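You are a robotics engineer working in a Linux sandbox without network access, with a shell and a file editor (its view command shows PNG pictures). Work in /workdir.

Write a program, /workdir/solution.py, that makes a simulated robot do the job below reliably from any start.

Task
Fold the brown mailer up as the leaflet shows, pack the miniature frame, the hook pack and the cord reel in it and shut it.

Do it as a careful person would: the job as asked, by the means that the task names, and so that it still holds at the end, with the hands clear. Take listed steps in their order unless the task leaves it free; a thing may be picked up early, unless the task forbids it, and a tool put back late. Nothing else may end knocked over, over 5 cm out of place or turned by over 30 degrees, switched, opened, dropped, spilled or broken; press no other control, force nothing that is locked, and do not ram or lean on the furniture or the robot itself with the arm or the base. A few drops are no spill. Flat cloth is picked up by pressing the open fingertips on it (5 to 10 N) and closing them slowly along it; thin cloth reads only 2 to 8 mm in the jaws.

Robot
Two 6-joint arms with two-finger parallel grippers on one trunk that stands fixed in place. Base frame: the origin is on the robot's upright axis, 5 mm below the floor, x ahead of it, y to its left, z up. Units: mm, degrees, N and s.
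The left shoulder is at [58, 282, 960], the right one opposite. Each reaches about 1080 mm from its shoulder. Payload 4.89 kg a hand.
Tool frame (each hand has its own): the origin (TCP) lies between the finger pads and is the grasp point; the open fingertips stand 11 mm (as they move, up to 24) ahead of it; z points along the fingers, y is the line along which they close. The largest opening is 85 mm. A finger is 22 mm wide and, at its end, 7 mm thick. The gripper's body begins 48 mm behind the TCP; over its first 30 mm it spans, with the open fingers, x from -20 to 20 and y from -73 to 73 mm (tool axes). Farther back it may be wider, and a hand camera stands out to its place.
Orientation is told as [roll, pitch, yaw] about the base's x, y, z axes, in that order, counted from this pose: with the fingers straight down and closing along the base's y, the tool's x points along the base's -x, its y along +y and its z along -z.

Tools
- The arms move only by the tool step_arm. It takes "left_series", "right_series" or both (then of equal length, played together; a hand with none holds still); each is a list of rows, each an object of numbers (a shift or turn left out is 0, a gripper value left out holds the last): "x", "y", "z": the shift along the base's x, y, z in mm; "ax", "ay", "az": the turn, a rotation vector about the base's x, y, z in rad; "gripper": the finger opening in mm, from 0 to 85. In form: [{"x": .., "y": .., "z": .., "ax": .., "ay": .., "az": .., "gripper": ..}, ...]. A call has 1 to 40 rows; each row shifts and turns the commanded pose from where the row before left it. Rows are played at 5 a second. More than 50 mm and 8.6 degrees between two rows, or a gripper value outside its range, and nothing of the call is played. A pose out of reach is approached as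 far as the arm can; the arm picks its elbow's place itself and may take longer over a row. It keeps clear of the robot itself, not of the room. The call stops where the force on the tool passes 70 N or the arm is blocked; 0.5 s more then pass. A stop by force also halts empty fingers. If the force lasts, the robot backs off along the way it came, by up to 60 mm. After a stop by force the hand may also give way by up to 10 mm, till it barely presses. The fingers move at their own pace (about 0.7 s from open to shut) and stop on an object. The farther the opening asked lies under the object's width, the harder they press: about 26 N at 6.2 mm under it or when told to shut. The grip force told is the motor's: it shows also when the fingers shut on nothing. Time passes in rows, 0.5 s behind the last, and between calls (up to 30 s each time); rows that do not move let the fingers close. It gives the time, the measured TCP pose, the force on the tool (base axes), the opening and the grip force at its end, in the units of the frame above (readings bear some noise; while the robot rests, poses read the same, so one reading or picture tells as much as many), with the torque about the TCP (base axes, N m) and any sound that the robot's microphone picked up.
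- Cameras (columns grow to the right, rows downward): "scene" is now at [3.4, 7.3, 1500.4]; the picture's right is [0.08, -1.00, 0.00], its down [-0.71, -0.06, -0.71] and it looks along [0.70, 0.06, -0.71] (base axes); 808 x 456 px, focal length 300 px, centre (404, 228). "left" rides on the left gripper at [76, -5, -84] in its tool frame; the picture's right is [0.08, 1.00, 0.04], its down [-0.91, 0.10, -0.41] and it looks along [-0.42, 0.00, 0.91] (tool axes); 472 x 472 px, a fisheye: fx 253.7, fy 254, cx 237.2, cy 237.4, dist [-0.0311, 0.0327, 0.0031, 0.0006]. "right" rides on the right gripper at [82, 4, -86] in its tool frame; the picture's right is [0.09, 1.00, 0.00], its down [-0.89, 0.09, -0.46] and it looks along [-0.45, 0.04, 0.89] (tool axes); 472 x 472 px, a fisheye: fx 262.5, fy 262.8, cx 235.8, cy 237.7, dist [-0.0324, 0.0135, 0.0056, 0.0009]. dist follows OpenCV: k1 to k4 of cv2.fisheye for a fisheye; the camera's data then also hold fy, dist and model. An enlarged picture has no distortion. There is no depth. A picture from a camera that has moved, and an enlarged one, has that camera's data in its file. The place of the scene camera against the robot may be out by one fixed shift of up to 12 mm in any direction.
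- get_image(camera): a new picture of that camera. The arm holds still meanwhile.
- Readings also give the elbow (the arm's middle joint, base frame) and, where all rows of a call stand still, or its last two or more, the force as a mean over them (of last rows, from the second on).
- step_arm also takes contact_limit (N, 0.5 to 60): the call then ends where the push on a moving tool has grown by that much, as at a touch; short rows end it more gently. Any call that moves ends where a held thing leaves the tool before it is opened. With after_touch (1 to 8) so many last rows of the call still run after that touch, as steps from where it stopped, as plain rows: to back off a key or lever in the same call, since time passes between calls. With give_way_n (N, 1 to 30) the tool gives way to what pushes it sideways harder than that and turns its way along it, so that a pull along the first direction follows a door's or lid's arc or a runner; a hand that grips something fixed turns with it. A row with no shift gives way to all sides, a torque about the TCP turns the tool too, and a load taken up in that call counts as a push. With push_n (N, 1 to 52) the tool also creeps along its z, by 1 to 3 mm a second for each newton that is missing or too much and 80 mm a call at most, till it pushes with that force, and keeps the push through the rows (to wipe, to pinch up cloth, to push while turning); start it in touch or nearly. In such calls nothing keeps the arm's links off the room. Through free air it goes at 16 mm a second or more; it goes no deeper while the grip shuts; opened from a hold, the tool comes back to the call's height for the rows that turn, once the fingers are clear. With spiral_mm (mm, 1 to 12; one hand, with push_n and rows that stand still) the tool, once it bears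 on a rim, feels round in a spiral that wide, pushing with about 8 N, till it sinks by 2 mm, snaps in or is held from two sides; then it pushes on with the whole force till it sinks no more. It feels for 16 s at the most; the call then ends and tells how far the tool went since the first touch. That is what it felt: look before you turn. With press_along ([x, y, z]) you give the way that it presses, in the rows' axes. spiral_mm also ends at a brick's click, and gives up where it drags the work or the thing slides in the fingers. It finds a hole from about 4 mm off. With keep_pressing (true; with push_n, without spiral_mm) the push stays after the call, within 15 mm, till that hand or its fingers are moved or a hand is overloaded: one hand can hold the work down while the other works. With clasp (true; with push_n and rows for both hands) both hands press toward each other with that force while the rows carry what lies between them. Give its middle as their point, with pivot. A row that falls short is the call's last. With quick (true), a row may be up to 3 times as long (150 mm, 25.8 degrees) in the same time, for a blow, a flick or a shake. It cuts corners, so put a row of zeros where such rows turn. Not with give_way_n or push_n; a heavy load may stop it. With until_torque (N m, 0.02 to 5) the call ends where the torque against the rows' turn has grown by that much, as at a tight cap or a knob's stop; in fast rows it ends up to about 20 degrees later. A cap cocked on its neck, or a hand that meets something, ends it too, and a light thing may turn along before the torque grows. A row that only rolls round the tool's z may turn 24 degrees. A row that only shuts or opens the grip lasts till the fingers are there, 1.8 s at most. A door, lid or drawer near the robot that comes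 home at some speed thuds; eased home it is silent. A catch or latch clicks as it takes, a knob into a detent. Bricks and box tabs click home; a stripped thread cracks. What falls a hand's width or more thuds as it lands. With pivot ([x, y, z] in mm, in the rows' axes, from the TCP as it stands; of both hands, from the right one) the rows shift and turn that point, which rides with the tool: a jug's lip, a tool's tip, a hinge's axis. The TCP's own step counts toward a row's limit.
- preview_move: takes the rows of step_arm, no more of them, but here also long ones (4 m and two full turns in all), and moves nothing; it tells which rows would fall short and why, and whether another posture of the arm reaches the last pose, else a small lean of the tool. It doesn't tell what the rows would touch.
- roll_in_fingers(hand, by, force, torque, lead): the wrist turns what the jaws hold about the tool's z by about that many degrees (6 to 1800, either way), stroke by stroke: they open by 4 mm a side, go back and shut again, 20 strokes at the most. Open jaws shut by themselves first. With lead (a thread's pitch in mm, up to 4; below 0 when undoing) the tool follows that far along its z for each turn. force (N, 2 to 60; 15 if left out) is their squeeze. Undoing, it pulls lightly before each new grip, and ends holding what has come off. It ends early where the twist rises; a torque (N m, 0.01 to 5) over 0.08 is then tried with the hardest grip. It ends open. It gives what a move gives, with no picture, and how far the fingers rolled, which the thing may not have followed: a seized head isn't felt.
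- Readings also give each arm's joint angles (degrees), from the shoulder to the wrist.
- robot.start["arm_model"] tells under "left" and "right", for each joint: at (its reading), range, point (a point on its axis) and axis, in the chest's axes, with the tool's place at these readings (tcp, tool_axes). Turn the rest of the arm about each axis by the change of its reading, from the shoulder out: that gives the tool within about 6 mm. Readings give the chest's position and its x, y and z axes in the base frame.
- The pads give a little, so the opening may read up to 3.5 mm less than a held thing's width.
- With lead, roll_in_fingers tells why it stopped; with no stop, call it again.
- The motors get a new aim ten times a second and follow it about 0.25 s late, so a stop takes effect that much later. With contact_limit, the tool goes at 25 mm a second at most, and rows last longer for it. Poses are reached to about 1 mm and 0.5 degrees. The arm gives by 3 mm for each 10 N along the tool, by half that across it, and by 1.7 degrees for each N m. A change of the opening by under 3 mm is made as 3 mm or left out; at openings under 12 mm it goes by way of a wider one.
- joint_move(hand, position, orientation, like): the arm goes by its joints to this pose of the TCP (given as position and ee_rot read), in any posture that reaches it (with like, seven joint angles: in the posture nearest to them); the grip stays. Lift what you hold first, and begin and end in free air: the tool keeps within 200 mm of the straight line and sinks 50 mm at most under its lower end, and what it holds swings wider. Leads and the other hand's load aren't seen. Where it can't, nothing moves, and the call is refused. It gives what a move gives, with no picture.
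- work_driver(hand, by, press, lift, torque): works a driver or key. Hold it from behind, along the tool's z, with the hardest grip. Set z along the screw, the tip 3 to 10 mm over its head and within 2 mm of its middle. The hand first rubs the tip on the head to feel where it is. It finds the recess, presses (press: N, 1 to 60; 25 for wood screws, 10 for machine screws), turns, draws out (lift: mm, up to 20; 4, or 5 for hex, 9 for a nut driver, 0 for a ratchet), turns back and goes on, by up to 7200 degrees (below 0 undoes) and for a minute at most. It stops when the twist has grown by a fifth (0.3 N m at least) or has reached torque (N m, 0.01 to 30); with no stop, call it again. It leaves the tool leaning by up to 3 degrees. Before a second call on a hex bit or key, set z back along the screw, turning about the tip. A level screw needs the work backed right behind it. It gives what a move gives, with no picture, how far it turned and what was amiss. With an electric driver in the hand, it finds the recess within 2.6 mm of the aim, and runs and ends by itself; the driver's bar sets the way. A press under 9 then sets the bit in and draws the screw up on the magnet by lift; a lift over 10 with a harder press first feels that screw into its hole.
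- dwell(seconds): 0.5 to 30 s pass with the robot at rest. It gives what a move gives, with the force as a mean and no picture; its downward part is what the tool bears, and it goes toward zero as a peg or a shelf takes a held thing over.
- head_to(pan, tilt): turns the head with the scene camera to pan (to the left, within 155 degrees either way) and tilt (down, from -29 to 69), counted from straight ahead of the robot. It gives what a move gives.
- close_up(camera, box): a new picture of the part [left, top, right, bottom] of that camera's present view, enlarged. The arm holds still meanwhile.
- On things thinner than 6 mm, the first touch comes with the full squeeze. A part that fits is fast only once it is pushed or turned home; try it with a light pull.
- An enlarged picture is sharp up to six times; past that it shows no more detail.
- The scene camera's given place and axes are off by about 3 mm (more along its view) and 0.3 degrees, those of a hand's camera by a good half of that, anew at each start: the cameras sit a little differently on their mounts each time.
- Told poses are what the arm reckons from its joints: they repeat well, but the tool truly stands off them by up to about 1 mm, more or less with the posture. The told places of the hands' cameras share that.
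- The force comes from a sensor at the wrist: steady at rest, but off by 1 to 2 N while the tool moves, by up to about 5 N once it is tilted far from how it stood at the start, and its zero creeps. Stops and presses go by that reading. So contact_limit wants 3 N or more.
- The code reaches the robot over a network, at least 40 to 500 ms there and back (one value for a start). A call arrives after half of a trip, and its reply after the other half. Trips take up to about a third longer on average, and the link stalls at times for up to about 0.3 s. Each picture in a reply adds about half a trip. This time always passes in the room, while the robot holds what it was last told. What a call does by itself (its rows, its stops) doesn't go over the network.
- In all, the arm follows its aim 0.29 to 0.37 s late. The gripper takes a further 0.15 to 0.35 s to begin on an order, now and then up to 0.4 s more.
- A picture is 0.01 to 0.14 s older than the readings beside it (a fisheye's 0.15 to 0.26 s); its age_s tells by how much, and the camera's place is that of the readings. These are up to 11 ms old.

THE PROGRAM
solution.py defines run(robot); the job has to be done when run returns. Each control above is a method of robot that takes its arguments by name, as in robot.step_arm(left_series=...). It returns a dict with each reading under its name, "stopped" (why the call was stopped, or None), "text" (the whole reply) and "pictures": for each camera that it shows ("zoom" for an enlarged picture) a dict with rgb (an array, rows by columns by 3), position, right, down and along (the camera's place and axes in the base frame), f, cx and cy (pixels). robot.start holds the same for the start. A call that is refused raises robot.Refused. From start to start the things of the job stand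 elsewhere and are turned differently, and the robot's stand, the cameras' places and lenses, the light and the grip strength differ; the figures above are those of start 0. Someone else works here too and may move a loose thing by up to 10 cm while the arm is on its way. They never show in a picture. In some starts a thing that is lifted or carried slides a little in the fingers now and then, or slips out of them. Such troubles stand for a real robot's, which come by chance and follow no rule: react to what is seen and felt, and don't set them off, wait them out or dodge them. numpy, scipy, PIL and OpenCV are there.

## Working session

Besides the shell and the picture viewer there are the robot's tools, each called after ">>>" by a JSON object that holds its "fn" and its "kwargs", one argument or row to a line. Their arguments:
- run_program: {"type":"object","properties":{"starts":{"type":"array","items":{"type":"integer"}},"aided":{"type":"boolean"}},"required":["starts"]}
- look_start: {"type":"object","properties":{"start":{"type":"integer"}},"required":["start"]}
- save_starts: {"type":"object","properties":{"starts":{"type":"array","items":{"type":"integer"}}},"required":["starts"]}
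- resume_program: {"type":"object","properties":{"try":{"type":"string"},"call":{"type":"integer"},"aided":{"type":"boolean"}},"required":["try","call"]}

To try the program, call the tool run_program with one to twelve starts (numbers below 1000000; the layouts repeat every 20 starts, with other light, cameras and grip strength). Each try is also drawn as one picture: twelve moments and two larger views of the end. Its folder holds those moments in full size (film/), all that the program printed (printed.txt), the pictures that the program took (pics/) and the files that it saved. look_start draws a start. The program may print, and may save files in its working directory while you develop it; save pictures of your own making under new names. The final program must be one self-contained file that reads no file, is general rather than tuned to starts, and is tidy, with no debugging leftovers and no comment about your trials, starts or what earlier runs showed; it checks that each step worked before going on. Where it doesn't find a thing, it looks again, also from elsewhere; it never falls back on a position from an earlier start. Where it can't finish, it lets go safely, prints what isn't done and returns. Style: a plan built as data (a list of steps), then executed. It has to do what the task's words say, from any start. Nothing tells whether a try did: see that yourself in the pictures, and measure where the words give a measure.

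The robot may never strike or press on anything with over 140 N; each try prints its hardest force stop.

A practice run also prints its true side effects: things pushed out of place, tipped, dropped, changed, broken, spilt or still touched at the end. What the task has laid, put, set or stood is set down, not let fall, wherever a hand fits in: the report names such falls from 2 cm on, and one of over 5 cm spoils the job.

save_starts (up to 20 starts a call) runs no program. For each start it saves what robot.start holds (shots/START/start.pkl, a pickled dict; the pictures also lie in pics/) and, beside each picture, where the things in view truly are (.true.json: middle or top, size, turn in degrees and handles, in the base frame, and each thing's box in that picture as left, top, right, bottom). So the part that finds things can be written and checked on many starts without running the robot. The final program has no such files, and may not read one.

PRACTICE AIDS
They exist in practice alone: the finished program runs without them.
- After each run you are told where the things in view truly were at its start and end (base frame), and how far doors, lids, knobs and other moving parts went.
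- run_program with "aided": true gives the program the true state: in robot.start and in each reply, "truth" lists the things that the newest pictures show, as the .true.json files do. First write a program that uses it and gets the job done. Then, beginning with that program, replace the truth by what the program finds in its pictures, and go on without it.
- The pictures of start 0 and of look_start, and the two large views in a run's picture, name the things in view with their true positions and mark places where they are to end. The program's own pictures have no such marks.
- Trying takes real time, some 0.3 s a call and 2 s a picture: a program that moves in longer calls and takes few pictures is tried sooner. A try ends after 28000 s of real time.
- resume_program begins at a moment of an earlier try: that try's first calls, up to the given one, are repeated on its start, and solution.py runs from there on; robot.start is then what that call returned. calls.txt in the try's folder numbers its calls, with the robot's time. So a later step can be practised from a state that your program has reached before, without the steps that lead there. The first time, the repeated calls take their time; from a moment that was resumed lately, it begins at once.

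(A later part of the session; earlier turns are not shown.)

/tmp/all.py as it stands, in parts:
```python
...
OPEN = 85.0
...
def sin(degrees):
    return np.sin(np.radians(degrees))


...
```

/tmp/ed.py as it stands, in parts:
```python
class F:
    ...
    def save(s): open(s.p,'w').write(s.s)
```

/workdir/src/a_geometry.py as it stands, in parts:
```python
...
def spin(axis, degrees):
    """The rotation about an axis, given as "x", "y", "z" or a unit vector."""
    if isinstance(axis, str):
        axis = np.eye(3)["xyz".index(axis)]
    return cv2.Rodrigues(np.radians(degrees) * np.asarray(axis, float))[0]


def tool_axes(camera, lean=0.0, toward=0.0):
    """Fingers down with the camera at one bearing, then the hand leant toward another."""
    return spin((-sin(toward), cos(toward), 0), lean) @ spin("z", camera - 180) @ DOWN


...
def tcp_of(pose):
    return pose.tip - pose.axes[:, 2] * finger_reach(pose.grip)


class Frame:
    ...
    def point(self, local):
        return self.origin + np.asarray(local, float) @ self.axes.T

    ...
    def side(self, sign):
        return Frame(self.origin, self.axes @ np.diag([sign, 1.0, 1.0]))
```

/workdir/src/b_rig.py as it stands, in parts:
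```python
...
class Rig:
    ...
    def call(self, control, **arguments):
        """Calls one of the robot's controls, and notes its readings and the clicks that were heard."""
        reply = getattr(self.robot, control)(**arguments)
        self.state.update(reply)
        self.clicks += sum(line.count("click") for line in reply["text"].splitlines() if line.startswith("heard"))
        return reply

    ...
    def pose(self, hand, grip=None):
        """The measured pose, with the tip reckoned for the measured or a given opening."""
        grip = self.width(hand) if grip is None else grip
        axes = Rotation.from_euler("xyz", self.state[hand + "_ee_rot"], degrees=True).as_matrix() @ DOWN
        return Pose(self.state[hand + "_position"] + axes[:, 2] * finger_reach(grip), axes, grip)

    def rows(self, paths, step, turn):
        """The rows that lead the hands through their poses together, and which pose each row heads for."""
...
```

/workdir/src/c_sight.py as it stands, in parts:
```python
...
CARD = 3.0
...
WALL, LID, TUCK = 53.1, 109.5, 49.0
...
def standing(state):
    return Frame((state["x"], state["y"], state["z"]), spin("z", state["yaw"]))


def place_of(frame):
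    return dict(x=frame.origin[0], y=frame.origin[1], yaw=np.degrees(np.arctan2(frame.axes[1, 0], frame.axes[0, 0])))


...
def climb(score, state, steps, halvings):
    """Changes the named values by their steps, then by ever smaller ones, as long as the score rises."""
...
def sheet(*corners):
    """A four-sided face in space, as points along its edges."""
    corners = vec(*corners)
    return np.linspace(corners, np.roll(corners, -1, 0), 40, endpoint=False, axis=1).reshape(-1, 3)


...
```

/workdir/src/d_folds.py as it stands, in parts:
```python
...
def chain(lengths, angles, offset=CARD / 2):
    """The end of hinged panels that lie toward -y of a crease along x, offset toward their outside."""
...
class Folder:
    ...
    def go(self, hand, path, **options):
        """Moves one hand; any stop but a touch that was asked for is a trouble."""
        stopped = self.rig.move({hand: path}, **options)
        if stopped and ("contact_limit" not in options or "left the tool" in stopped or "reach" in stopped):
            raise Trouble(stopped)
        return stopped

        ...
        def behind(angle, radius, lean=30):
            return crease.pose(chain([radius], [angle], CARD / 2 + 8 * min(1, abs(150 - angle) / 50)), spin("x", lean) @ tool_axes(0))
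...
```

```bash
cd /workdir; cat src/e_reach.py src/f_plan.py
```

```text
# --- Judging moves before they are made -------------------------------------------------------------------------------


def off_line(points, start, end):
    along = end - start
    share = np.clip(((points - start) * along).sum(-1) / (along * along).sum(-1), 0, 1)
    return np.linalg.norm(points - start - share[:, None] * along, axis=-1)


class Arm:
    """An arm in its elbow-up posture, to judge poses before they are tried."""
    UPPER, FORE, OFFSET, HAND = 425.0, 392.0, 134.0, 242.0

    def __init__(self, start, hand):
        self.base = vec(*start["chest position"]) + start["arm_model"][hand]["point"][0]
        self.side = np.sign(self.base[1])

    def heading(self, wrists):
        x, y, _ = (wrists - self.base).T
        return np.degrees(np.arctan2(y, x) + self.side * np.arcsin(self.OFFSET / np.maximum(np.hypot(x, y), self.OFFSET)))

    def bearing(self, pose):
        """The camera's bearing, counted so that it does not jump within the wrist's range."""
        heading = self.heading(tcp_of(pose) - self.HAND * pose.axes[:, 2])
        return heading + (np.degrees(np.arctan2(pose.axes[1, 0], pose.axes[0, 0])) - heading) % 360

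    def turning(self, start, goal):
        """Poses up to the goal that turn the wrist the way round in which it meets no end stop."""
        first, last = self.bearing(start), self.bearing(goal)
        return [Pose(start.tip + share * (goal.tip - start.tip), tool_axes(first + share * (last - first)), goal.grip)
                for share in (0.25, 0.5, 0.75) if abs(last - first) > 120] + [goal]

    def room(self, tcp, axes, grip):
        """The least margins to the arm's limits in mm, and balls (place, radius) that hold the arm and, last, the hand."""
        x, y, z = axes.transpose(2, 0, 1)
        up, wrist = vec(0, 0, 1), tcp - self.HAND * z
        heading = self.heading(wrist)
        ahead = np.c_[cos(heading), sin(heading), 0 * heading]
        inward = self.side * np.cross(ahead, up)
        link = self.side * np.cross(inward, z)
        bend = np.linalg.norm(link, axis=1).clip(1e-6, 1)
        link /= bend[:, None]
        knuckle = wrist - 100 * link
        end = knuckle - 127 * inward
        out, high = ((end - self.base) * ahead).sum(1), end[:, 2] - self.base[2]
        span = np.hypot(out, high)
        rise = np.arctan2(high, out) + np.arccos(np.clip((self.UPPER ** 2 + span ** 2 - self.FORE ** 2) / (2 * self.UPPER * span), -1, 1))
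        shoulder = self.base + 138 * inward
        elbow = shoulder + self.UPPER * (np.cos(rise)[:, None] * ahead + np.sin(rise)[:, None] * up)
        balls = [(shoulder + share * (elbow - shoulder), 62) for share in (0.4, 0.6, 0.8, 1)]
        balls += [(end + share * (elbow - 131 * inward - end), 48) for share in (0.8, 0.6, 0.4, 0.2, 0)]
        balls += [(end - 22 * inward, 48), (knuckle - 18 * link, 48), (wrist - 18 * z, 48)]
        balls += [((end + knuckle) / 2, 45), (knuckle, 48), (wrist, 48), (tcp - 170 * z, 45)]
        balls += [(tcp - 100 * z, 45), (tcp - 100 * z + 84 * x, 28), (tcp - 85 * z - 38 * x, 20)]
        balls += [(tcp + along * z + side * out * y, radius) for side in (-1, 1)
                  for along, out, radius in ((-75, 50, 20), (-36, grip[:, None] / 2 + 18, 20), (8, grip[:, None] / 2 + 4, 14))]
        balls = np.stack([np.c_[place, np.full(len(tcp), radius)] for place, radius in balls], 1)
        bench = np.hypot(np.maximum(balls[..., 0] - 170, 0), np.maximum(balls[..., 2] - 797, 0)) - balls[..., 3]
        margins = (self.UPPER + self.FORE - 7 - span, span - 125, bench - 15,
                   3 * (172 - np.degrees(np.arccos(np.clip(-(x * link).sum(1), -1, 1)))), 3 * (np.degrees(np.arcsin(bend)) - 15),
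                   off_line(knuckle - 10 * link, shoulder, elbow) - 130,
                   off_line(knuckle - 10 * link, shoulder + 20 * inward, shoulder - 100 * inward) - 140,
                   off_line(end, self.base + 20 * up, self.base - 150 * up) - 145)
        return [margin.min() for margin in margins], balls


def between(start, goal):
    """Poses along a straight move, close enough together to judge it by."""
    turn = Rotation.from_matrix(goal.axes @ start.axes.T).as_rotvec()
    count = 1 + int(max(np.linalg.norm(goal.tip - start.tip) / 50, np.linalg.norm(turn) / 0.25))
    return [Pose(start.tip + share * (goal.tip - start.tip), cv2.Rodrigues(share * turn)[0] @ start.axes, goal.grip)
            for share in np.arange(1, count + 1) / count]


def track(poses):
    return np.array([tcp_of(pose) for pose in poses]), np.array([pose.axes for pose in poses]), np.array([pose.grip for pose in poses])


def risk(margins):
    """Grows quickly as any of the margins, in mm, shrinks to nothing."""
    return np.exp(-np.maximum(margins, -300) / 15).sum()


class Rehearsal(Folder):
    """Goes through moves in the mailer's own frame without the robot, noting where both hands get to."""

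    def __init__(self, steps):
        super().__init__(None)
        self.rig, self.moments, self.clicks = self, [], 0
        self.aim = {hand: Pose(None, None, OPEN) for hand in HANDS}
        self.aim = {hand: self.rest_pose(hand) for hand in HANDS}
        for step in steps:
            self.change_hold(step.hold)
            self.perform(step)
        self.tracks = {hand: track([moment[hand] for moment in self.moments]) for hand in HANDS}

    def placed(self, frame):
        return {hand: (frame.point(tcp), frame.axes @ axes, grip) for hand, (tcp, axes, grip) in self.tracks.items()}

    def move(self, paths, **options):
        for hand, path in paths.items():
            for goal in [path] if isinstance(path, Pose) else path:
                self.moments += [{**self.aim, hand: pose} for pose in between(self.aim[hand], goal)]
                self.aim[hand] = goal

    def pose(self, hand, grip):
        return self.aim[hand]

    def width(self, hand):
        return OPEN

    def force(self, hand):
        return np.zeros(3)

    def feel(self, hand, direction, force, distance):
        return force

    def expect(self, condition, complaint):
        pass


def filled(faces, rings):
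    """Points all over the faces."""
    return np.vstack([face.mean(0) + share * (face - face.mean(0)) for face in faces for share in np.linspace(0, 1, rings)])


class Desk:
    """The table top, the big things that stand on it and the two arms."""
    CELL, BORDER, CELLS = 10.0, vec(400, 400, 0), (150, 115, 75)
    HAND_BALLS = 9

    def __init__(self, arms, corner, obstacles):
        self.arms, self.corner, self.obstacles = arms, corner, obstacles
        free = np.ones(self.CELLS, bool)
        free[self.cells(filled(obstacles, 30))] = False
        self.gaps = self.CELL * distance_transform_edt(free)

    def cells(self, points):
        cells = ((self.corner.local(points) + self.BORDER) / self.CELL).round().astype(int)
        return tuple(np.moveaxis(cells.clip(0, np.subtract(self.CELLS, 1)), -1, 0))

    def gap(self, points):
        return self.gaps[self.cells(points)]

    def bare(self, view):
        """The mask of the table top in a view, without the lower parts of the big things."""
        feet = [np.minimum(face, (np.inf, np.inf, self.corner.origin[2] + 80)) for face in self.obstacles]
        return table_top(view, self.corner) * (1 - view.cover(feet))

    def inside(self, points):
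        """How far the points all lie within the table's edges."""
        return self.corner.local(points)[..., :2].min()

    def margins(self, tracks, mailer=None):
        """The margins that both hands' tracks leave to the arms' limits, each other, the room and a tree of points."""
        margins, arms = [], []
        for hand in HANDS:
            limits, balls = self.arms[hand].room(*tracks[hand])
            margins += limits + [(self.gap(balls[..., :3]) - balls[..., 3]).min() - 10]
            if mailer:
                gaps = mailer.query(balls[..., :3], distance_upper_bound=200)[0] - balls[..., 3]
                margins += [gaps[:, :-self.HAND_BALLS].min() - 25, 2.5 * gaps.min()]
            arms.append(balls[:, :-self.HAND_BALLS])
        left, right = arms[0][:, :, None], arms[1][:, None]
        return margins + [(np.linalg.norm((left - right)[..., :3], axis=-1) - (left + right)[..., 3]).min()]


# --- The plan ---------------------------------------------------------------------------------------------------------

COST = itemgetter(0)
SURVEY = Step("survey the table and plan the work", None, None, "survey", ())


def back_steps(hand):
    hold = Hold("press_floor_front", OTHER[hand])
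    return [Step("lift the back wall", hold, hand, "raise_back", (), {"back": 55, "lid": 12}, least={"back": 30}),
            Step("set the back wall upright", hold, hand, "set_back", (),
                 {"back": 88, "lid": -18, "left back ear": -37, "right back ear": -37}, least={"back": 74})]


def front_steps(hand, camera):
    hold = Hold("press_floor_side", OTHER[hand])
    return [Step("fold the front wall up", hold, hand, "raise_front", (camera,), {"front": 78}, {"front": 15})]


def ear_steps(hand, place):
    hold = Hold("pinch_front", OTHER[hand], (place,))
    return [Step(f"fold the {ear} in", hold, hand, "fold_ear", (end,), {ear: 94}, {ear: miss}, look=look)
            for ear, end, miss, look in ((f"{hand} front ear", -1, 0, 380), (f"{hand} back ear", 1, -37, REST_CAMERA))]


def side_steps(hand, place):
    hold = Hold("pinch_front", OTHER[hand], (place,))
    walls = [f"{hand} {wall}" for wall in ("outer", "top", "inner")]
    return [Step(f"fold the {hand} outer wall up", hold, hand, "raise_side", (), {walls[0]: 50}, {walls[0]: 0}),
            Step(f"lock the {hand} inner wall", hold, hand, "roll_side", (), dict.fromkeys(walls + ["back"], 90), dict.fromkeys(walls, 52))]


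def tray_steps(hand, place):
    square = Step("square the back wall", Hold("pinch_front", OTHER[hand], (place,)), hand, "square_back", (), {"back": 90}, least={"back": 80})
    return ear_steps(OTHER[hand], place) + ear_steps(hand, place) + [square] + side_steps(hand, place) + side_steps(OTHER[hand], place)


def packing_steps():
    return [Step(f"pack the {name}", None, None, "pack", (name,)) for name in ITEMS]


def lid_steps(hand):
    hold = Hold("press_side", OTHER[hand])
    wings = [Step(f"fold the {side} wing in", Hold("pinch_lid", OTHER[side]), side, "fold_wing", (),
                  {f"{side} wing": 95}, {f"{side} wing": 0}) for side in (hand, OTHER[hand])]
    return wings + [Step("fold the tuck in", hold, hand, "fold_tuck", (), {"tuck": 62, "lid": -31}, {"tuck": 0}),
                    Step("shut the lid", hold, hand, "shut_lid", (), {"lid": 90, "tuck": 90}, {"lid": 30, "tuck": 55}, {"lid": 75})]


class Planner:
    """Chooses the places for the mailer and the working hands that leave the moves the most room."""

    def __init__(self, desk, items):
        self.desk = desk
        self.items = cKDTree(np.vstack([np.empty((0, 3))] + [filled(item_shape(*item), 4) for item in items.items()]))

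    def cost(self, tracks):
        fingers = np.vstack([tcp + axes @ (0, side, 12) for tcp, axes, _ in tracks.values() for side in (-42, 0, 42)])
        return risk(self.desk.margins(tracks)) + risk([self.items.query(fingers, distance_upper_bound=80)[0].min() - 15]) / 4

    def best_way(self, rehearsals, frame):
        """The least cost among the rehearsed ways of doing something at a place, and that way."""
        return min((self.cost(rehearsal.placed(frame)), way) for way, rehearsal in rehearsals.items())

    def brushing(self, frames, outline):
        """The risk that the card pushes something as it slides through these frames."""
        points = np.vstack([frame.point(outline) for frame in frames])
        return risk([3 * self.desk.gap(points).min()]) / 2 + risk([self.items.query(points, distance_upper_bound=80)[0].min()]) / 4

    def stances(self, frames):
        """Where on the blank's rear edges the two hands push, and how far they lean."""
        def cost(stances):
            poses = [pushers(frames, stances, 4, height) for height in (0, 100)]
            tips = [pose.tip for hand in HANDS for pose in poses[0][hand]]
            return (risk(self.desk.margins({hand: track(poses[0][hand] + poses[1][hand]) for hand in HANDS}))
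                    + risk(4 * (self.items.query(tips)[0] - 14)) + sum(abs(lean) + abs(x - 172) + y for (x, y), lean in stances) / 400)
        return min(product(product(((153, 54), (172, 54), (192, 54), (102, 209)), (0, 12, 24)), repeat=2), key=cost)

    def walls(self, start):
        """The steps for the two walls, and their place: the front wall is lifted from below, so it has to jut over the table's edge."""
        rehearsals = ({hand: Rehearsal(back_steps(hand)) for hand in HANDS},
                      {way: Rehearsal(front_steps(*way)) for way in product(HANDS, (180, 360))})
        outline, options = np.vstack(mailer_shape(HOME))[::3], []
        for distance, turn in product(range(0, 240, 10), range(-40, 41, 5)):
            frames = [along_arc(start, share * distance, share * turn) for share in (0.35, 0.7, 1)]
            jut = -self.desk.corner.local(frames[-1].point([(side, -HALF_Y - WALL, 0) for side in (-37, 37)]))[:, 1].max()
            if distance >= 3.4 * abs(turn) and jut > 22 and (self.desk.inside(frames[-1].origin) > 45 or not distance):
                (back, back_hand), (front, front_way) = (self.best_way(rehearsal, frames[-1]) for rehearsal in rehearsals)
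                options.append((back + front + self.brushing(frames, outline) + distance / 1500, distance, turn, back_hand, front_way))
        if not options:
            raise Trouble("the mailer cannot be slid to the table's edge")
        _, distance, turn, back_hand, front_way = min(options)
        place = along_arc(start, distance, turn)
        slide = Step("slide the mailer to the table's edge", None, None, "shove", (distance, turn, self.stances([start, place])))
        return [slide] * (distance > 0) + back_steps(back_hand) + front_steps(*front_way), place

    def box(self, start):
        """The steps that follow, at the best place near this one."""
        corner = self.desk.corner
        rehearsals = {hand: Rehearsal(tray_steps("left", HOME) + lid_steps(hand)) for hand in HANDS}
        outline, options = np.vstack(mailer_shape({**HOME, "front": 90, "back": 90}))[::3], []
        for along, deep, turn in product(range(-170, 81, 28), range(85, 190, 22), range(-50, 41, 10)):
            frame = corner.moved((corner.local(start.origin)[0] + along, deep, 0), turn)
            if self.desk.inside(frame.point(PANELS[0].outline)) > 20:
                shift, swing = start.local(frame.origin), (place_of(frame)["yaw"] - place_of(start)["yaw"] + 180) % 360 - 180
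                detour = (self.brushing([start.moved(share * shift, share * swing) for share in (0.35, 0.7, 1)], outline)
                          + max(0, 210 - corner.local(frame.origin)[0]) / 400 + np.linalg.norm(shift) / 1500 + abs(swing) / 1000)
                cost, hand = self.best_way(rehearsals, frame)
                options.append((cost + detour, hand, place_of(frame)))
        _, hand, place = min(options, key=COST)
        return tray_steps("left", place) + packing_steps() + lid_steps(hand) + [Step("take the hands away", None, None, "gather", ())]


def make_plan(desk, mailer, items, done):
    """The list of the steps that are still to do, for a mailer that lies at this place."""
    planner = Planner(desk, items)
    steps, place = ([], standing(mailer)) if mailer.get("front") else planner.walls(standing(mailer))
    return [step for step in steps + planner.box(place) if step.goal not in done or step.action == "shove"]
```

```bash
cd /workdir; cat src/g_job.py
```

```text
# --- Doing the job ----------------------------------------------------------------------------------------------------

TRIES = 5
USUAL_DESK_HEIGHT = 745.0
LOOK_BACK, PLAY, SQUEEZE = 90.0, 18.0, 9.0
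NO_SHIFT = np.inf, None
POSE_STEPS = dict(x=4, y=4, yaw=2)

# How an item is taken: the hand, the camera's bearing from the item's length, the lean toward the camera,
# the lane: past the open lid's left (-1) or right (1), or over it (0), and how high it is carried there.
Grasp = namedtuple("Grasp", "hand turn lean lane lift")


def grip_on(name, item, turn, lean):
    """The pose of the open jaws round an item, with the camera at that turn from its length."""
    span = np.ptp(item_outline(name, item) @ (sin(turn), cos(turn), 0))
    return standing(item).pose((0, 0, 4 + 10 * abs(sin(lean))), tool_axes(turn, lean, turn), min(span + PLAY, OPEN))


class Job(Folder):
    """Looks, packs, and carries the steps out with their checks."""

    def __init__(self, rig):
        super().__init__(rig)
        self.arms = {hand: Arm(rig.robot.start, hand) for hand in HANDS}
        self.errors = {camera: (0,) * 6 for camera in ("scene", *HANDS)}
        self.tints, self.items, self.slots, self.blocked, self.desk = {}, {}, {}, [], None

    def views(self, *cameras):
        """New views, taken once the arms have come to rest."""
        self.rig.call("dwell", seconds=0.5)
        return [self.seen_by(camera, self.rig.call("get_image", camera=camera)["pictures"][camera]) for camera in cameras]

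    def seen_by(self, camera, picture):
        return View(picture, self.tints.get(camera), self.errors[camera])

    def balanced(self, camera, view):
        """Learns how a camera shows the table's colour from a view of the flat blank, and judges that view anew."""
        self.tints[camera] = table_tint(view, self.mailer)
        return self.seen_by(camera, view.picture)

    def close_view(self, overview):
        """The scene camera's enlarged picture of the table round the mailer."""
        corners = overview.pixels(standing(self.mailer).point([(400 * cos(angle), 130 + 330 * sin(angle), 0) for angle in range(0, 360, 30)]))
        box = np.clip([corners.min(0), corners.max(0)], 0, overview.rgb.shape[1::-1]).astype(int).ravel().tolist()
        return self.seen_by("scene", self.rig.call("close_up", camera="scene", box=box)["pictures"]["zoom"])

    def park_pose(self, hand):
        arm = self.arms[hand]
        return Pose(arm.base + (320, -40 * arm.side, 110), tool_axes(180), self.rig.aim[hand].grip)

    def gather(self, *working):
        """Brings the working hands to the mailer and the others out of the way."""
        self.go_both({hand: self.rest_pose(hand) if hand in working else self.park_pose(hand) for hand in HANDS})

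    def overviews(self):
        """The scene camera's view as it is, then with the head turned other ways."""
        yield from self.views("scene")
        for pan, tilt in ((0, 55), (-30, 50), (30, 50), (0, 45)):
            self.rig.call("head_to", pan=pan, tilt=tilt)
            yield from self.views("scene")

    def look_down(self, camera):
        """Both hands' views of the blank, with their cameras at that bearing."""
        middle = standing(self.mailer).point((0, 0, 190))
        self.go_both({hand: Pose(middle + (0, side, 0), tool_axes(camera), OPEN) for hand, side in zip(HANDS, (130, -130))})
        return self.views(*HANDS)

    def feel_table(self):
        """Finds the table's height by a light touch on the blank's floor."""
        above = self.own("left").pose((10, 0, CARD + 9), tool_axes(290))
        self.go_both({"left": raised(above, 100), "right": self.rest_pose("right")})
        self.go("left", above)
        self.press("left", 5, settle=10)
        self.mailer["z"] = self.rig.aim["left"].tip[2] - CARD
        self.lift_off("left")

    def survey(self):
        """Finds the blank, the table's height and edges, the cameras' errors, the items and what else stands by."""
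        self.gather()
        for overview in self.overviews():
            self.mailer, match = find_blank(overview, USUAL_DESK_HEIGHT)
            if match > 0.8:
                break
        else:
            raise Trouble("the flat mailer is nowhere to be seen")
        overview = self.balanced("scene", overview)
        close = self.close_view(overview)
        self.mailer, _ = fit_mailer([*map(self.balanced, HANDS, self.look_down(180))], self.mailer, dict(x=16, y=16, z=8, yaw=4), 4)
        self.feel_table()
        left, right = zip(*(self.look_down(camera) for camera in (110, 180, 250)))
        self.mailer, _ = fit_mailer(left + right, self.mailer, POSE_STEPS, 2)
        if fit_mailer([overview], self.mailer, {}, 0)[1] < 0.85:
            raise Trouble("the mailer has been moved")
        self.mailer, self.errors = fit_cameras(dict(left=[*left], right=[*right], scene=[overview, close]), self.mailer)
        corner = find_corner(overview, self.mailer)
        self.desk = Desk(self.arms, corner, find_obstacles(overview, corner))
        spotted = {name: self.spot(close, name, standing(self.mailer).point((0, 130, 0)), 420) for name in ITEMS}
        self.items = {name: item for name, item in spotted.items() if item}
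        self.gather(*HANDS)

    def locate(self, guesses=()):
        """Fits the mailer's place, its back wall and its lid to new pictures from both hands, and returns these."""
        views = self.views(*HANDS)
        creases = dict(lid=8) if self.mailer.get("left inner") else dict(lid=8, back=8)
        moved = [dict(x=self.mailer["x"] + x, y=self.mailer["y"] + y) for x, y in product(range(-90, 91, 45), repeat=2)]
        rough, match = fit_mailer(views, self.mailer, dict(x=16, y=16, yaw=8, **creases), 3, [*guesses, *moved])
        self.expect(match > 0.5, "the mailer does not show in the pictures")
        self.mailer = fit_edges(views, card_layers, mailer_shape, rough, {**POSE_STEPS, **creases})
        return views

    def recheck(self, leeway=20, guesses=()):
        """Locates the mailer anew and returns the views; it must lie within the leeway of where it was thought to."""
        known = standing(self.mailer).point(PANELS[0].outline)
        views = self.locate(guesses)
        if np.linalg.norm(known - standing(self.mailer).point(PANELS[0].outline), axis=1).max() > leeway:
            raise Displaced("the mailer is not where it should be")
        return views

    def spot(self, view, name, centre, radius, coloured=True):
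        """The item's state if it shows within that radius, else None. Glare may leave only its shape to go by."""
        marks = np.arange(-radius - 60, radius + 61, 2.5)
        clear = self.desk.bare(view)
        item, likeness = spot_item(view, name, grid_on(Frame((*centre[:2], self.mailer["z"]), np.eye(3)), marks, marks), clear, coloured)
        return dict(fit_item(view, name, item, self.mailer, clear), likeness=likeness) if likeness > 0.12 else None

    def seek(self, name):
        """Looks for an item with the scene camera and from above with each hand, and takes the best likeness."""
        self.gather()
        views = [self.close_view(*self.views("scene"))]
        for hand in HANDS:
            self.gather(hand)
            lookouts = [[self.rest_pose(hand), self.own(hand).pose((140, deep, 270), tool_axes(290))] for deep in (170, 100, 30)]
            self.go(hand, min(lookouts, key=lambda way: max(self.danger(hand, way, None), 0.2)))
            views += self.views(hand)
            self.gather(hand)
        seen = [self.spot(view, name, standing(self.mailer).point((0, 130, 0)), 450) for view in views]
        self.expect(any(seen), f"the {name} is nowhere to be seen")
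        return max(filter(None, seen), key=itemgetter("likeness"))

    def packed(self, name):
        """Whether new pictures from both sides show the item in the box."""
        self.gather(*HANDS)
        seen = [self.spot(view, name, standing(self.mailer).origin, 70) for view in self.locate()]
        return any((abs(standing(self.mailer).local(standing(item).origin)[:2]) < (70, 45)).all() for item in seen if item)

    def slot(self, name, item):
        """Where an item is set down: the frame in the middle, the others to its right, the farther off one behind."""
        if name == "miniature frame":
            return vec(-6, 4)
        if not self.slots:
            far = max(("hook pack", "cord reel"), key=lambda other: self.items.get(other, item)["x"])
            self.slots = {other: other == far for other in ITEMS}
        length = item["width" if ITEMS[name].round else "length"]
        return vec(45.5 - item["width"] / 2, 50 - length / 2 if self.slots[name] else length / 2 - 45)

    def way_out(self, hand, pose):
        """Poses that lead an empty hand back along its fingers, up where there is room, and over the lid to its rest."""
        clear, above = backed(pose, LOOK_BACK), raised(self.rest_pose(hand), 70)._replace(grip=pose.grip)
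        overhead = vec(*clear.tip[:2], above.tip[2])
        tops = np.array([overhead + share * (above.tip - overhead) + (0, aside, 0) for aside in (0, 50, -50, 100, -100) for share in (0.2, 0)])
        ways = np.vstack([np.linspace(tops, clear.tip, 4)[1:3], np.linspace(tops, above.tip, 12)[:6]])
        off_lid = np.linalg.norm((tops - standing(self.mailer).point((0, 100, 0)))[:, :2], axis=1) - 110
        room = np.vstack([self.desk.gap(ways), self.desk.gap(ways - 100 * pose.axes[:, 2]), off_lid]).min(0)
        high = clear._replace(tip=tops[np.minimum(room, 110).argmax()])
        return [clear, high] + self.arms[hand].turning(high, above) + [raised(above, -70)]

    def route(self, name, item, grasp):
        """The poses that carry an item from the grip on the table to the one in the box."""
        box, (hand, turn, lean, side, lift) = standing(self.mailer), grasp
        grip, camera = grip_on(name, item, turn, lean), 270 if lean > 0 else 90
        (x, y, height), (across, deep) = box.local(grip.tip), self.slot(name, item)
        if side:
            away = [(x, y, 40), (side * max(side * x, 190), min(y, 210), lift), (side * 210, min(y, 0), lift)]
            home = [(side * 175, -15, lift), (side * 140, -10, 68)]
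        else:
            away = [(x, y, 40), box.local(backed(grip, 150).tip), (*box.local(backed(grip, 150).tip)[:2], lift)]
            home = [(across, -25, lift)]
        away = [grip._replace(tip=box.point(vec(0, 0, height) + tip)) for tip in away]
        home = [box.pose(vec(0, 0, height) + tip, tool_axes(camera, lean, camera), grip.grip)
                for tip in home + [(across, -8, 68), (across, deep, 48), (across, deep, CARD)]]
        return [grip] + away + self.arms[hand].turning(away[-1], home[0]) + home[1:]

    def danger(self, hand, poses, mailer):
        """The risk of one hand's move through the poses, near a tree of the mailer's points."""
        tracks = {hand: track([pose for leg in zip(poses, poses[1:]) for pose in between(*leg)]),
                  OTHER[hand]: track([self.park_pose(OTHER[hand])])}
        return risk(self.desk.margins(tracks, mailer))

    def surroundings(self, name):
        """Trees of the open lid's points, and of the whole mailer's together with the other items'."""
        mailer = filled(mailer_shape(self.mailer), 5)
        others = [face for other, state in self.items.items() if other != name for face in item_shape(other, state)]
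        return cKDTree(mailer[mailer[:, 2] > self.mailer["z"] + 75]), cKDTree(np.vstack([mailer, *others]))

    def crowding(self, grip, others):
        """The risk that the open fingers meet something beside an item, as they have done at the blocked poses."""
        fingers = np.array([grip.tip + side * (grip.grip / 2 + 3) * grip.axes[:, 1] for side in (-1, 1)])
        return (risk([3 * min(others.query(fingers)[0].min(), self.desk.gap(fingers).min()) - 30])
                + 2 * sum(np.linalg.norm(backed(grip, 100).tip - backed(pose, 100).tip) < 20 for pose in self.blocked))

    def choose_grasp(self, name, item):
        """The least risk that a route into the box runs, and its grasp."""
        mailer, others = self.surroundings(name)

        def cost(grasp):
            route = self.route(name, item, grasp)
            wall = self.slot(name, item)[1] + HALF_Y - (11 + 47 * abs(sin(grasp.lean))) / cos(grasp.lean)
            overhang = max(0, 20 - self.desk.inside([pose.tip for pose in route]))
            return (self.danger(grasp.hand, self.way_out(grasp.hand, route[0])[::-1] + route, mailer)
                    + self.crowding(route[0], others) + risk([8 * wall]) + abs(grasp.lean) / 200 + overhang / 200 + (grasp.lift - 40) / 200)
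        x, y, _ = standing(self.mailer).local(standing(item).origin)
        lanes = [*product((-1, 1) if y > 170 else (np.sign(x),), (40, 100)), (0, 245)]
        holds = product(HANDS, range(0, 360, 45 if ITEMS[name].round else 180), (8, 15, 22, 30, -12, -22, -32))
        return min((cost(grasp), grasp) for grasp in (Grasp(*hold, *lane) for hold, lane in product(holds, lanes)))

    def choose_shift(self, name, item):
        """The least risk of first setting an item nearer and taking it from there; the hand, its grip and its last pose."""
        mailer, others = self.surroundings(name)
        grips, options = [], [NO_SHIFT]
        for hand, turn, lean in product(HANDS, range(0, 360, 10), (12, 22, 32, -15, -28, -41, -54)):
            grip = grip_on(name, item, turn, lean)
            if grip.grip < OPEN:
                way = self.way_out(hand, grip)[::-1] + [grip]
                awkward = self.crowding(grip, others) + abs(lean) / 300 + (grip.grip - PLAY - item["width"]) / 100
                grips.append((awkward + self.danger(hand, way, mailer), awkward, way, hand, turn, lean))
        for toward, distance, turn in product(range(90, 271, 30), (70, 130, 190), (0,) if ITEMS[name].round else (0, -40, 40)):
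            shift = distance * vec(cos(toward), sin(toward), 0)
            trail = standing(item).point((0, 0, 10)) + np.outer(np.linspace(30 / distance, 1, 6), shift)
            off_box = np.linalg.norm(trail - standing(self.mailer).origin, axis=1).min() - 115
            if min(others.query(trail[-1])[0], off_box, self.desk.gap(trail).min(), self.desk.inside(trail)) < item["length"] / 2 + 10:
                continue
            ways = []
            for _, awkward, way, hand, *hold in sorted(grips, key=COST)[:6]:
                last = Pose(way[-1].tip + shift, spin("z", turn) @ way[-1].axes, way[-1].grip)
                cost = awkward + self.danger(hand, way + [last] + self.way_out(hand, last), mailer) + self.crowding(last, others)
                ways.append((cost, (hand, *hold, last)))
            cost, way = min(ways, key=COST)
            if cost + 0.25 < min(6, *map(COST, options)):
                after, _ = self.choose_grasp(name, {**item, "x": trail[-1, 0], "y": trail[-1, 1], "yaw": item["yaw"] + turn})
                options.append((np.hypot(cost, min(after, 1 + after / 3)) + 0.2, way))
        return min(options, key=COST)

    def approach(self, name, hand, pose):
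        """Brings a hand near its pose at an item and looks again; tells whether the item lies about as it was thought to."""
        known = self.items.pop(name)
        self.gather(hand)
        self.locate()
        self.go(hand, self.way_out(hand, pose)[::-1])
        view, = self.views(hand)
        item = self.spot(view, name, pose.tip, 130) or self.spot(view, name, pose.tip, 25, coloured=False)
        self.expect(item, f"the {name} is not where it was seen")
        turn = 0 if ITEMS[name].round else (item["yaw"] - known["yaw"] + 90) % 180 - 90
        self.items[name] = {**item, "yaw": known["yaw"] + turn}
        unmoved = np.linalg.norm(standing(item).origin - standing(known).origin) < 20 and abs(turn) < 15
        if not unmoved:
            self.go(hand, self.way_out(hand, pose))
        return unmoved

    def take(self, name, item, hand, grip):
        """Brings the open jaws round an item and closes them; returns how wide it is between them."""
        if self.go(hand, grip, contact_limit=8):
            self.blocked.append(grip)
            raise Trouble(f"the fingers met something on their way round the {name}")
        self.go(hand, grip._replace(grip=item["width"] - SQUEEZE), settle=3)
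        self.expect_width(hand, item["width"] - 7, grip.grip - PLAY + 6)
        return self.rig.width(hand) + 1

    def keeping_grip(self, hand, poses):
        return [pose._replace(grip=self.rig.aim[hand].grip) for pose in poses]

    def set_nearer(self, name, hand, turn, lean, last):
        """Picks an item up and sets it down where it is easier to take."""
        if not self.approach(name, hand, grip_on(name, self.items[name], turn, lean)):
            return
        item = self.items.pop(name)
        first = grip_on(name, item, turn, lean)
        free = last._replace(grip=min(self.take(name, item, hand, first) + 16, OPEN))
        self.go(hand, self.keeping_grip(hand, [raised(first, 22), raised(last, 22), last]), step=12, holding=True)
        self.go(hand, [free] * 4 + self.way_out(hand, free))
        self.items[name] = {**item, **place_of(Frame(last.tip, last.axes @ first.axes.T @ standing(item).axes))}

    def reach_for(self, name):
        """Brings a hand before an item and returns its grasp; an item that lies awkwardly is first set nearer."""
        for _ in range(6):
            cost, grasp = self.choose_grasp(name, self.items[name])
            shift_cost, shift = self.choose_shift(name, self.items[name]) if cost > 0.9 else NO_SHIFT
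            if shift_cost < cost:
                self.set_nearer(name, *shift)
            elif cost > 6:
                break
            elif self.approach(name, grasp.hand, self.route(name, self.items[name], grasp)[0]):
                return grasp
        del self.items[name]
        raise Trouble(f"the {name} cannot be reached without knocking something")

    def pack(self, name):
        """Finds an item, carries it round the lid, sets it down in the box and looks whether it is there."""
        if name not in self.items:
            if self.packed(name):
                return
            self.items[name] = self.seek(name)
        grasp = self.reach_for(name)
        hand, item = grasp.hand, self.items.pop(name)
        item["width"] = self.take(name, item, hand, self.route(name, item, grasp)[0])
        *way, down = self.keeping_grip(hand, self.route(name, item, grasp)[1:])
        self.go(hand, way[:-1], step=25, holding=True)
        self.expect_width(hand, item["width"] - 4, item["width"] + 4)
        self.set_down(hand, way[-1], down)
        self.go(hand, raised(self.rig.aim[hand], 26), step=10)
        if name == "miniature frame":
            self.push_aside(hand, down, item["width"])
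        self.go(hand, [raised(self.rig.aim[hand], 40), backed(down._replace(grip=self.rig.aim[hand].grip), 120)])
        self.go(hand, self.arms[hand].turning(self.rig.aim[hand], self.rest_pose(hand)))
        self.expect(self.packed(name), f"the {name} is not seen in the box")

    def set_down(self, hand, inside, down):
        """Lowers what is held till it bears on the floor, going round a wall that it meets, and lets go."""
        if self.go(hand, [inside, raised(down, 24)], step=10, holding=True, contact_limit=6):
            down = down._replace(tip=standing(self.mailer).point(standing(self.mailer).local(down.tip) * (1, 0, 1)))
            self.go(hand, [raised(self.rig.aim[hand], 10), raised(down, 68)], holding=True)
        self.go(hand, raised(down, -1), step=2, contact_limit=4)
        free = self.rig.aim[hand]._replace(grip=self.rig.width(hand) + 7)
        self.go(hand, shifted(free, 1.5 * standing(self.mailer).axes[:, 0]), settle=3)

    def push_aside(self, hand, down, width):
        """Slides what was set down in the middle toward the left wall, where open jaws would not fit."""
        box = standing(self.mailer)
        beside = shifted(down._replace(grip=0), (width / 2 + 14) * box.axes[:, 0])
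        pushed = shifted(beside, (width - 56.5 - box.local(beside.tip)[0]) * box.axes[:, 0])
        self.go(hand, raised(beside, 28), settle=3)
        self.go(hand, [beside, pushed, shifted(pushed, 6 * box.axes[:, 0])], step=6)

    def shows_done(self, step):
        """Whether new pictures show the step's folds."""
        self.go(step.hand, self.rest_pose(step.hand, step.look))
        views = self.recheck(guesses=[{crease: angle} for crease in step.least for angle in range(-30, 91, 15)])
        return (all(self.mailer[crease] >= angle for crease, angle in step.least.items())
                and evidence(views, {**self.mailer, **{crease: step.leaves[crease] for crease in step.miss}}, {**self.mailer, **step.miss}) > -0.08)

    def retreat(self, hand):
        """Takes a hand off whatever it touches; an item that it still holds is set down first."""
        self.rig.aim[hand] = pose = self.rig.pose(hand)
        if self.held and hand == self.held.hand:
            self.release(self.held)
        elif min(np.linalg.norm(pose.tip - idle.tip) for idle in (self.rest_pose(hand), self.park_pose(hand))) > 40:
            if not self.held and pose.grip > 20 and self.rig.state[hand + "_finger_force"] > 8:
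                self.rig.move({hand: raised(pose, self.mailer["z"] + 3 - pose.tip[2])}, step=4, contact_limit=5)
            self.rig.move({hand: self.rig.aim[hand]._replace(grip=min(pose.grip + 14, OPEN))}, settle=3)
            self.go(hand, self.way_out(hand, backed(self.rig.aim[hand], -30)), step=25)

    def withdraw(self):
        """Takes both hands off the work, the holding one last."""
        for hand in sorted(HANDS, key=lambda hand: bool(self.held) and hand == self.held.hand):
            try:
                self.retreat(hand)
            except (Trouble, self.rig.robot.Refused) as trouble:
                print(f"Taking the {hand} hand off: {trouble}")

    def carry_out(self, step, again):
        """Does one step and checks it. At another try, a fold that proves to be done is left alone."""
        if self.change_hold(step.hold) and step.hold:
            self.recheck()
        before = {crease: self.mailer.get(crease, 0) for crease in step.miss if not step.least}
        try:
            if not step.hand:
                getattr(self, step.action)(*step.arguments)
            elif not (again and step.least and self.shows_done(step)):
                self.perform(step)
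                self.expect(self.shows_done(step), "the pictures do not show the fold")
        except Trouble:
            self.mailer.update(before)
            raise


def run(robot):
    job = Job(Rig(robot))
    plan, done, failures, outdated = [SURVEY], [], [], True
    while plan and failures.count(plan[0].goal) < TRIES:
        try:
            if outdated and done:
                plan, outdated = make_plan(job.desk, job.mailer, job.items, done), False
            job.carry_out(plan[0], plan[0].goal in failures)
            done.append(plan[0].goal)
            plan = plan if outdated else plan[1:]
        except (Trouble, robot.Refused) as trouble:
            print(f"Trying to {plan[0].goal}: {trouble}")
            failures.append(plan[0].goal)
            outdated |= isinstance(trouble, Displaced)
            job.withdraw()
    if plan:
        print("The mailer is not finished. Not done: " + ", ".join(step.goal for step in plan) + ".")
```

```bash
cd /workdir; rm -rf /tmp/src_pre_wrap; cp -r src /tmp/src_pre_wrap; cat /tmp/ed.py; cat > /tmp/e11.py <<'EOF'
from ed import F
f=F('src/b_rig.py')
f('''            reply = self.call("step_arm", **{hand + "_series": rows[first:first + 40] for hand, rows in series.items()}, **options)
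''','''            portion = {hand + "_series": rows[first:first + 40] for hand, rows in series.items()}
            reply = self.call("step_arm", **portion, **options)
''')
f.save()
f=F('src/c_sight.py')
f('''        return {**state, **{name: state.get(name, 0) + change * spread for (name, spread), change in zip(spreads.items(), changes)}}
''','''        return {**state, **{name: state.get(name, 0) + change * spreads[name] for name, change in zip(spreads, changes)}}
''')
f('''        return max((climb(score, {**place_of(guess), "z": corner.origin[2], "size": 1}, steps, 2) for guess in guesses), key=score)
''','''        starts = [{**place_of(guess), "z": corner.origin[2], "size": 1} for guess in guesses]
        return max((climb(score, start, steps, 2) for start in starts), key=score)
''')
f('''    door = [standing(case).point(face * case["size"]) for face in (sheet((-118, 148, 54), (118, 148, 54), (118, 217, 312), (-118, 217, 312)),
                                                                   sheet((-8, 210, 295), (8, 210, 295), (8, 236, 295), (-8, 236, 295)))]
''','''    pane = sheet((-118, 148, 54), (118, 148, 54), (118, 217, 312), (-118, 217, 312))
    knob = sheet((-8, 210, 295), (8, 210, 295), (8, 236, 295), (-8, 236, 295))
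    door = [standing(case).point(face * case["size"]) for face in (pane, knob)]
''')
f('''    layers = (clear * middle, rim, view.table + view.card / 2) if coloured else (1 - view.table, view.lit - view.table, view.table)
''','''    if coloured:
        layers = clear * middle, rim, view.table + view.card / 2
    else:
        layers = 1 - view.table, view.lit - view.table, view.table
''')
f('''    state = max((climb(score, {**spotted, "yaw": spotted["yaw"] + turn}, dict(x=3, y=3, yaw=10), 2) for turn in (0, 45, 90, 135)), key=score)
''','''    starts = [{**spotted, "yaw": spotted["yaw"] + turn} for turn in (0, 45, 90, 135)]
    state = max((climb(score, start, dict(x=3, y=3, yaw=10), 2) for start in starts), key=score)
''')
f.save()
f=F('src/d_folds.py')
f('''    return {hand: [frame.side(side).pose((x, y + 11 + gap, height + 8 * abs(sin(lean))), tool_axes(270, lean, 180)) for frame in frames]
''','''    return {hand: [frame.side(side).pose((x, y + 11 + gap, height + 8 * abs(sin(lean))), tool_axes(270, lean, 180))
                   for frame in frames]
''')
f('''        self.go(hand, [scoop(chain((WALL, LID, TUCK - depth), (10, 50, 2)), roll, 40, grip=grip)
                       for roll, depth, grip in ((12, 10, OPEN), (0, 20, OPEN), (0, 20, 60), (0, 20, 35), (0, 20, 15), (0, 20, 0))],
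                step=8, settle=4)
''','''        stages = [(12, 10, OPEN), (0, 20, OPEN), (0, 20, 60), (0, 20, 35), (0, 20, 15), (0, 20, 0)]
        self.go(hand, [scoop(chain((WALL, LID, TUCK - depth), (10, 50, 2)), roll, 40, grip=grip)
                       for roll, depth, grip in stages], step=8, settle=4)
''')
f('''            return crease.pose(chain([radius], [angle], CARD / 2 + 8 * min(1, abs(150 - angle) / 50)), spin("x", lean) @ tool_axes(0))
''','''            offset = CARD / 2 + 8 * min(1, abs(150 - angle) / 50)
            return crease.pose(chain([radius], [angle], offset), spin("x", lean) @ tool_axes(0))
''')
f('''        self.go(hand, [behind(120, 42), behind(90, 42, 35), behind(75, 42, 35), behind(70, 120, 25), behind(70, 260, 10)], step=25)
''','''        way_back = [(120, 42), (90, 42, 35), (75, 42, 35), (70, 120, 25), (70, 260, 10)]
        self.go(hand, [behind(*stage) for stage in way_back], step=25)
''')
f('''        stages = [(-25, 48, 28), (0, 48, 28), (20, 47, 24), (40, 45, 19), (60, 43, 14), (80, 42, 11), (100, 42, 11), (120, 42, 11), (140, 42, 11), (165, 42, 11)]
''','''        stages = [(-25, 48, 28), (0, 48, 28), (20, 47, 24), (40, 45, 19), (60, 43, 14),
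                  (80, 42, 11), (100, 42, 11), (120, 42, 11), (140, 42, 11), (165, 42, 11)]
''')
f('''        self.go(hand, [scoop(chain([radius], [angle]), 0, 42) for angle, radius in ((85, 70), (70, 100), (60, 125), (60, 140))], step=20)
''','''        self.go(hand, [scoop(chain([radius], [angle]), 0, 42)
                       for angle, radius in ((85, 70), (70, 100), (60, 125), (60, 140))], step=20)
''')
f.save()
f=F('src/e_reach.py')
f('''        rise = np.arctan2(high, out) + np.arccos(np.clip((self.UPPER ** 2 + span ** 2 - self.FORE ** 2) / (2 * self.UPPER * span), -1, 1))
''','''        crook = np.arccos(np.clip((self.UPPER ** 2 + span ** 2 - self.FORE ** 2) / (2 * self.UPPER * span), -1, 1))
        rise = np.arctan2(high, out) + crook
''')
f('''    return np.array([tcp_of(pose) for pose in poses]), np.array([pose.axes for pose in poses]), np.array([pose.grip for pose in poses])
''','''    """The poses as arrays of their TCPs, axes and openings."""
    return tuple(map(np.array, zip(*((tcp_of(pose), pose.axes, pose.grip) for pose in poses))))
''')
f.save()
EOF
PYTHONPATH=/tmp python3 /tmp/e11.py; grep -nE '^.{131,}' src/*.py | cut -c1-60
```

```text
class F:
    def __init__(s,n): s.p='/workdir/'+n; s.s=open(s.p).read()
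    def __call__(s,a,b):
        assert s.s.count(a)==1,(a,s.s.count(a)); s.s=s.s.replace(a,b)
    def between(s,a,z,b):
        assert s.s.count(a)==1,(a,s.s.count(a)); i=s.s.index(a); j=s.s.index(z,i+len(a)); s.s=s.s[:i]+b+s.s[j:]
    def save(s): open(s.p,'w').write(s.s)
src/f_plan.py:31:            Step(f"lock the {hand} inner wa
src/f_plan.py:35:    square = Step("square the back wall", H
src/f_plan.py:36:    return ear_steps(OTHER[hand], place) + 
src/f_plan.py:48:                    Step("shut the lid", ho
src/f_plan.py:69:        return risk([3 * self.desk.gap(poin
src/f_plan.py:77:                    + risk(4 * (self.items.
src/f_plan.py:81:        """The steps for the two walls, and
src/f_plan.py:90:                options.append((back + fron
src/f_plan.py:112:        return tray_steps("left", place) +
src/g_job.py:46:        corners = overview.pixels(standing(s
src/g_job.py:91:        self.mailer, _ = fit_mailer([*map(se
src/g_job.py:126:        item, likeness = spot_item(view, na
src/g_job.py:163:        tops = np.array([overhead + share *
src/g_job.py:213:                    + self.crowding(route[0
src/g_job.py:233:            if min(others.query(trail[-1])[
src/g_job.py:341:                and evidence(views, {**self
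```

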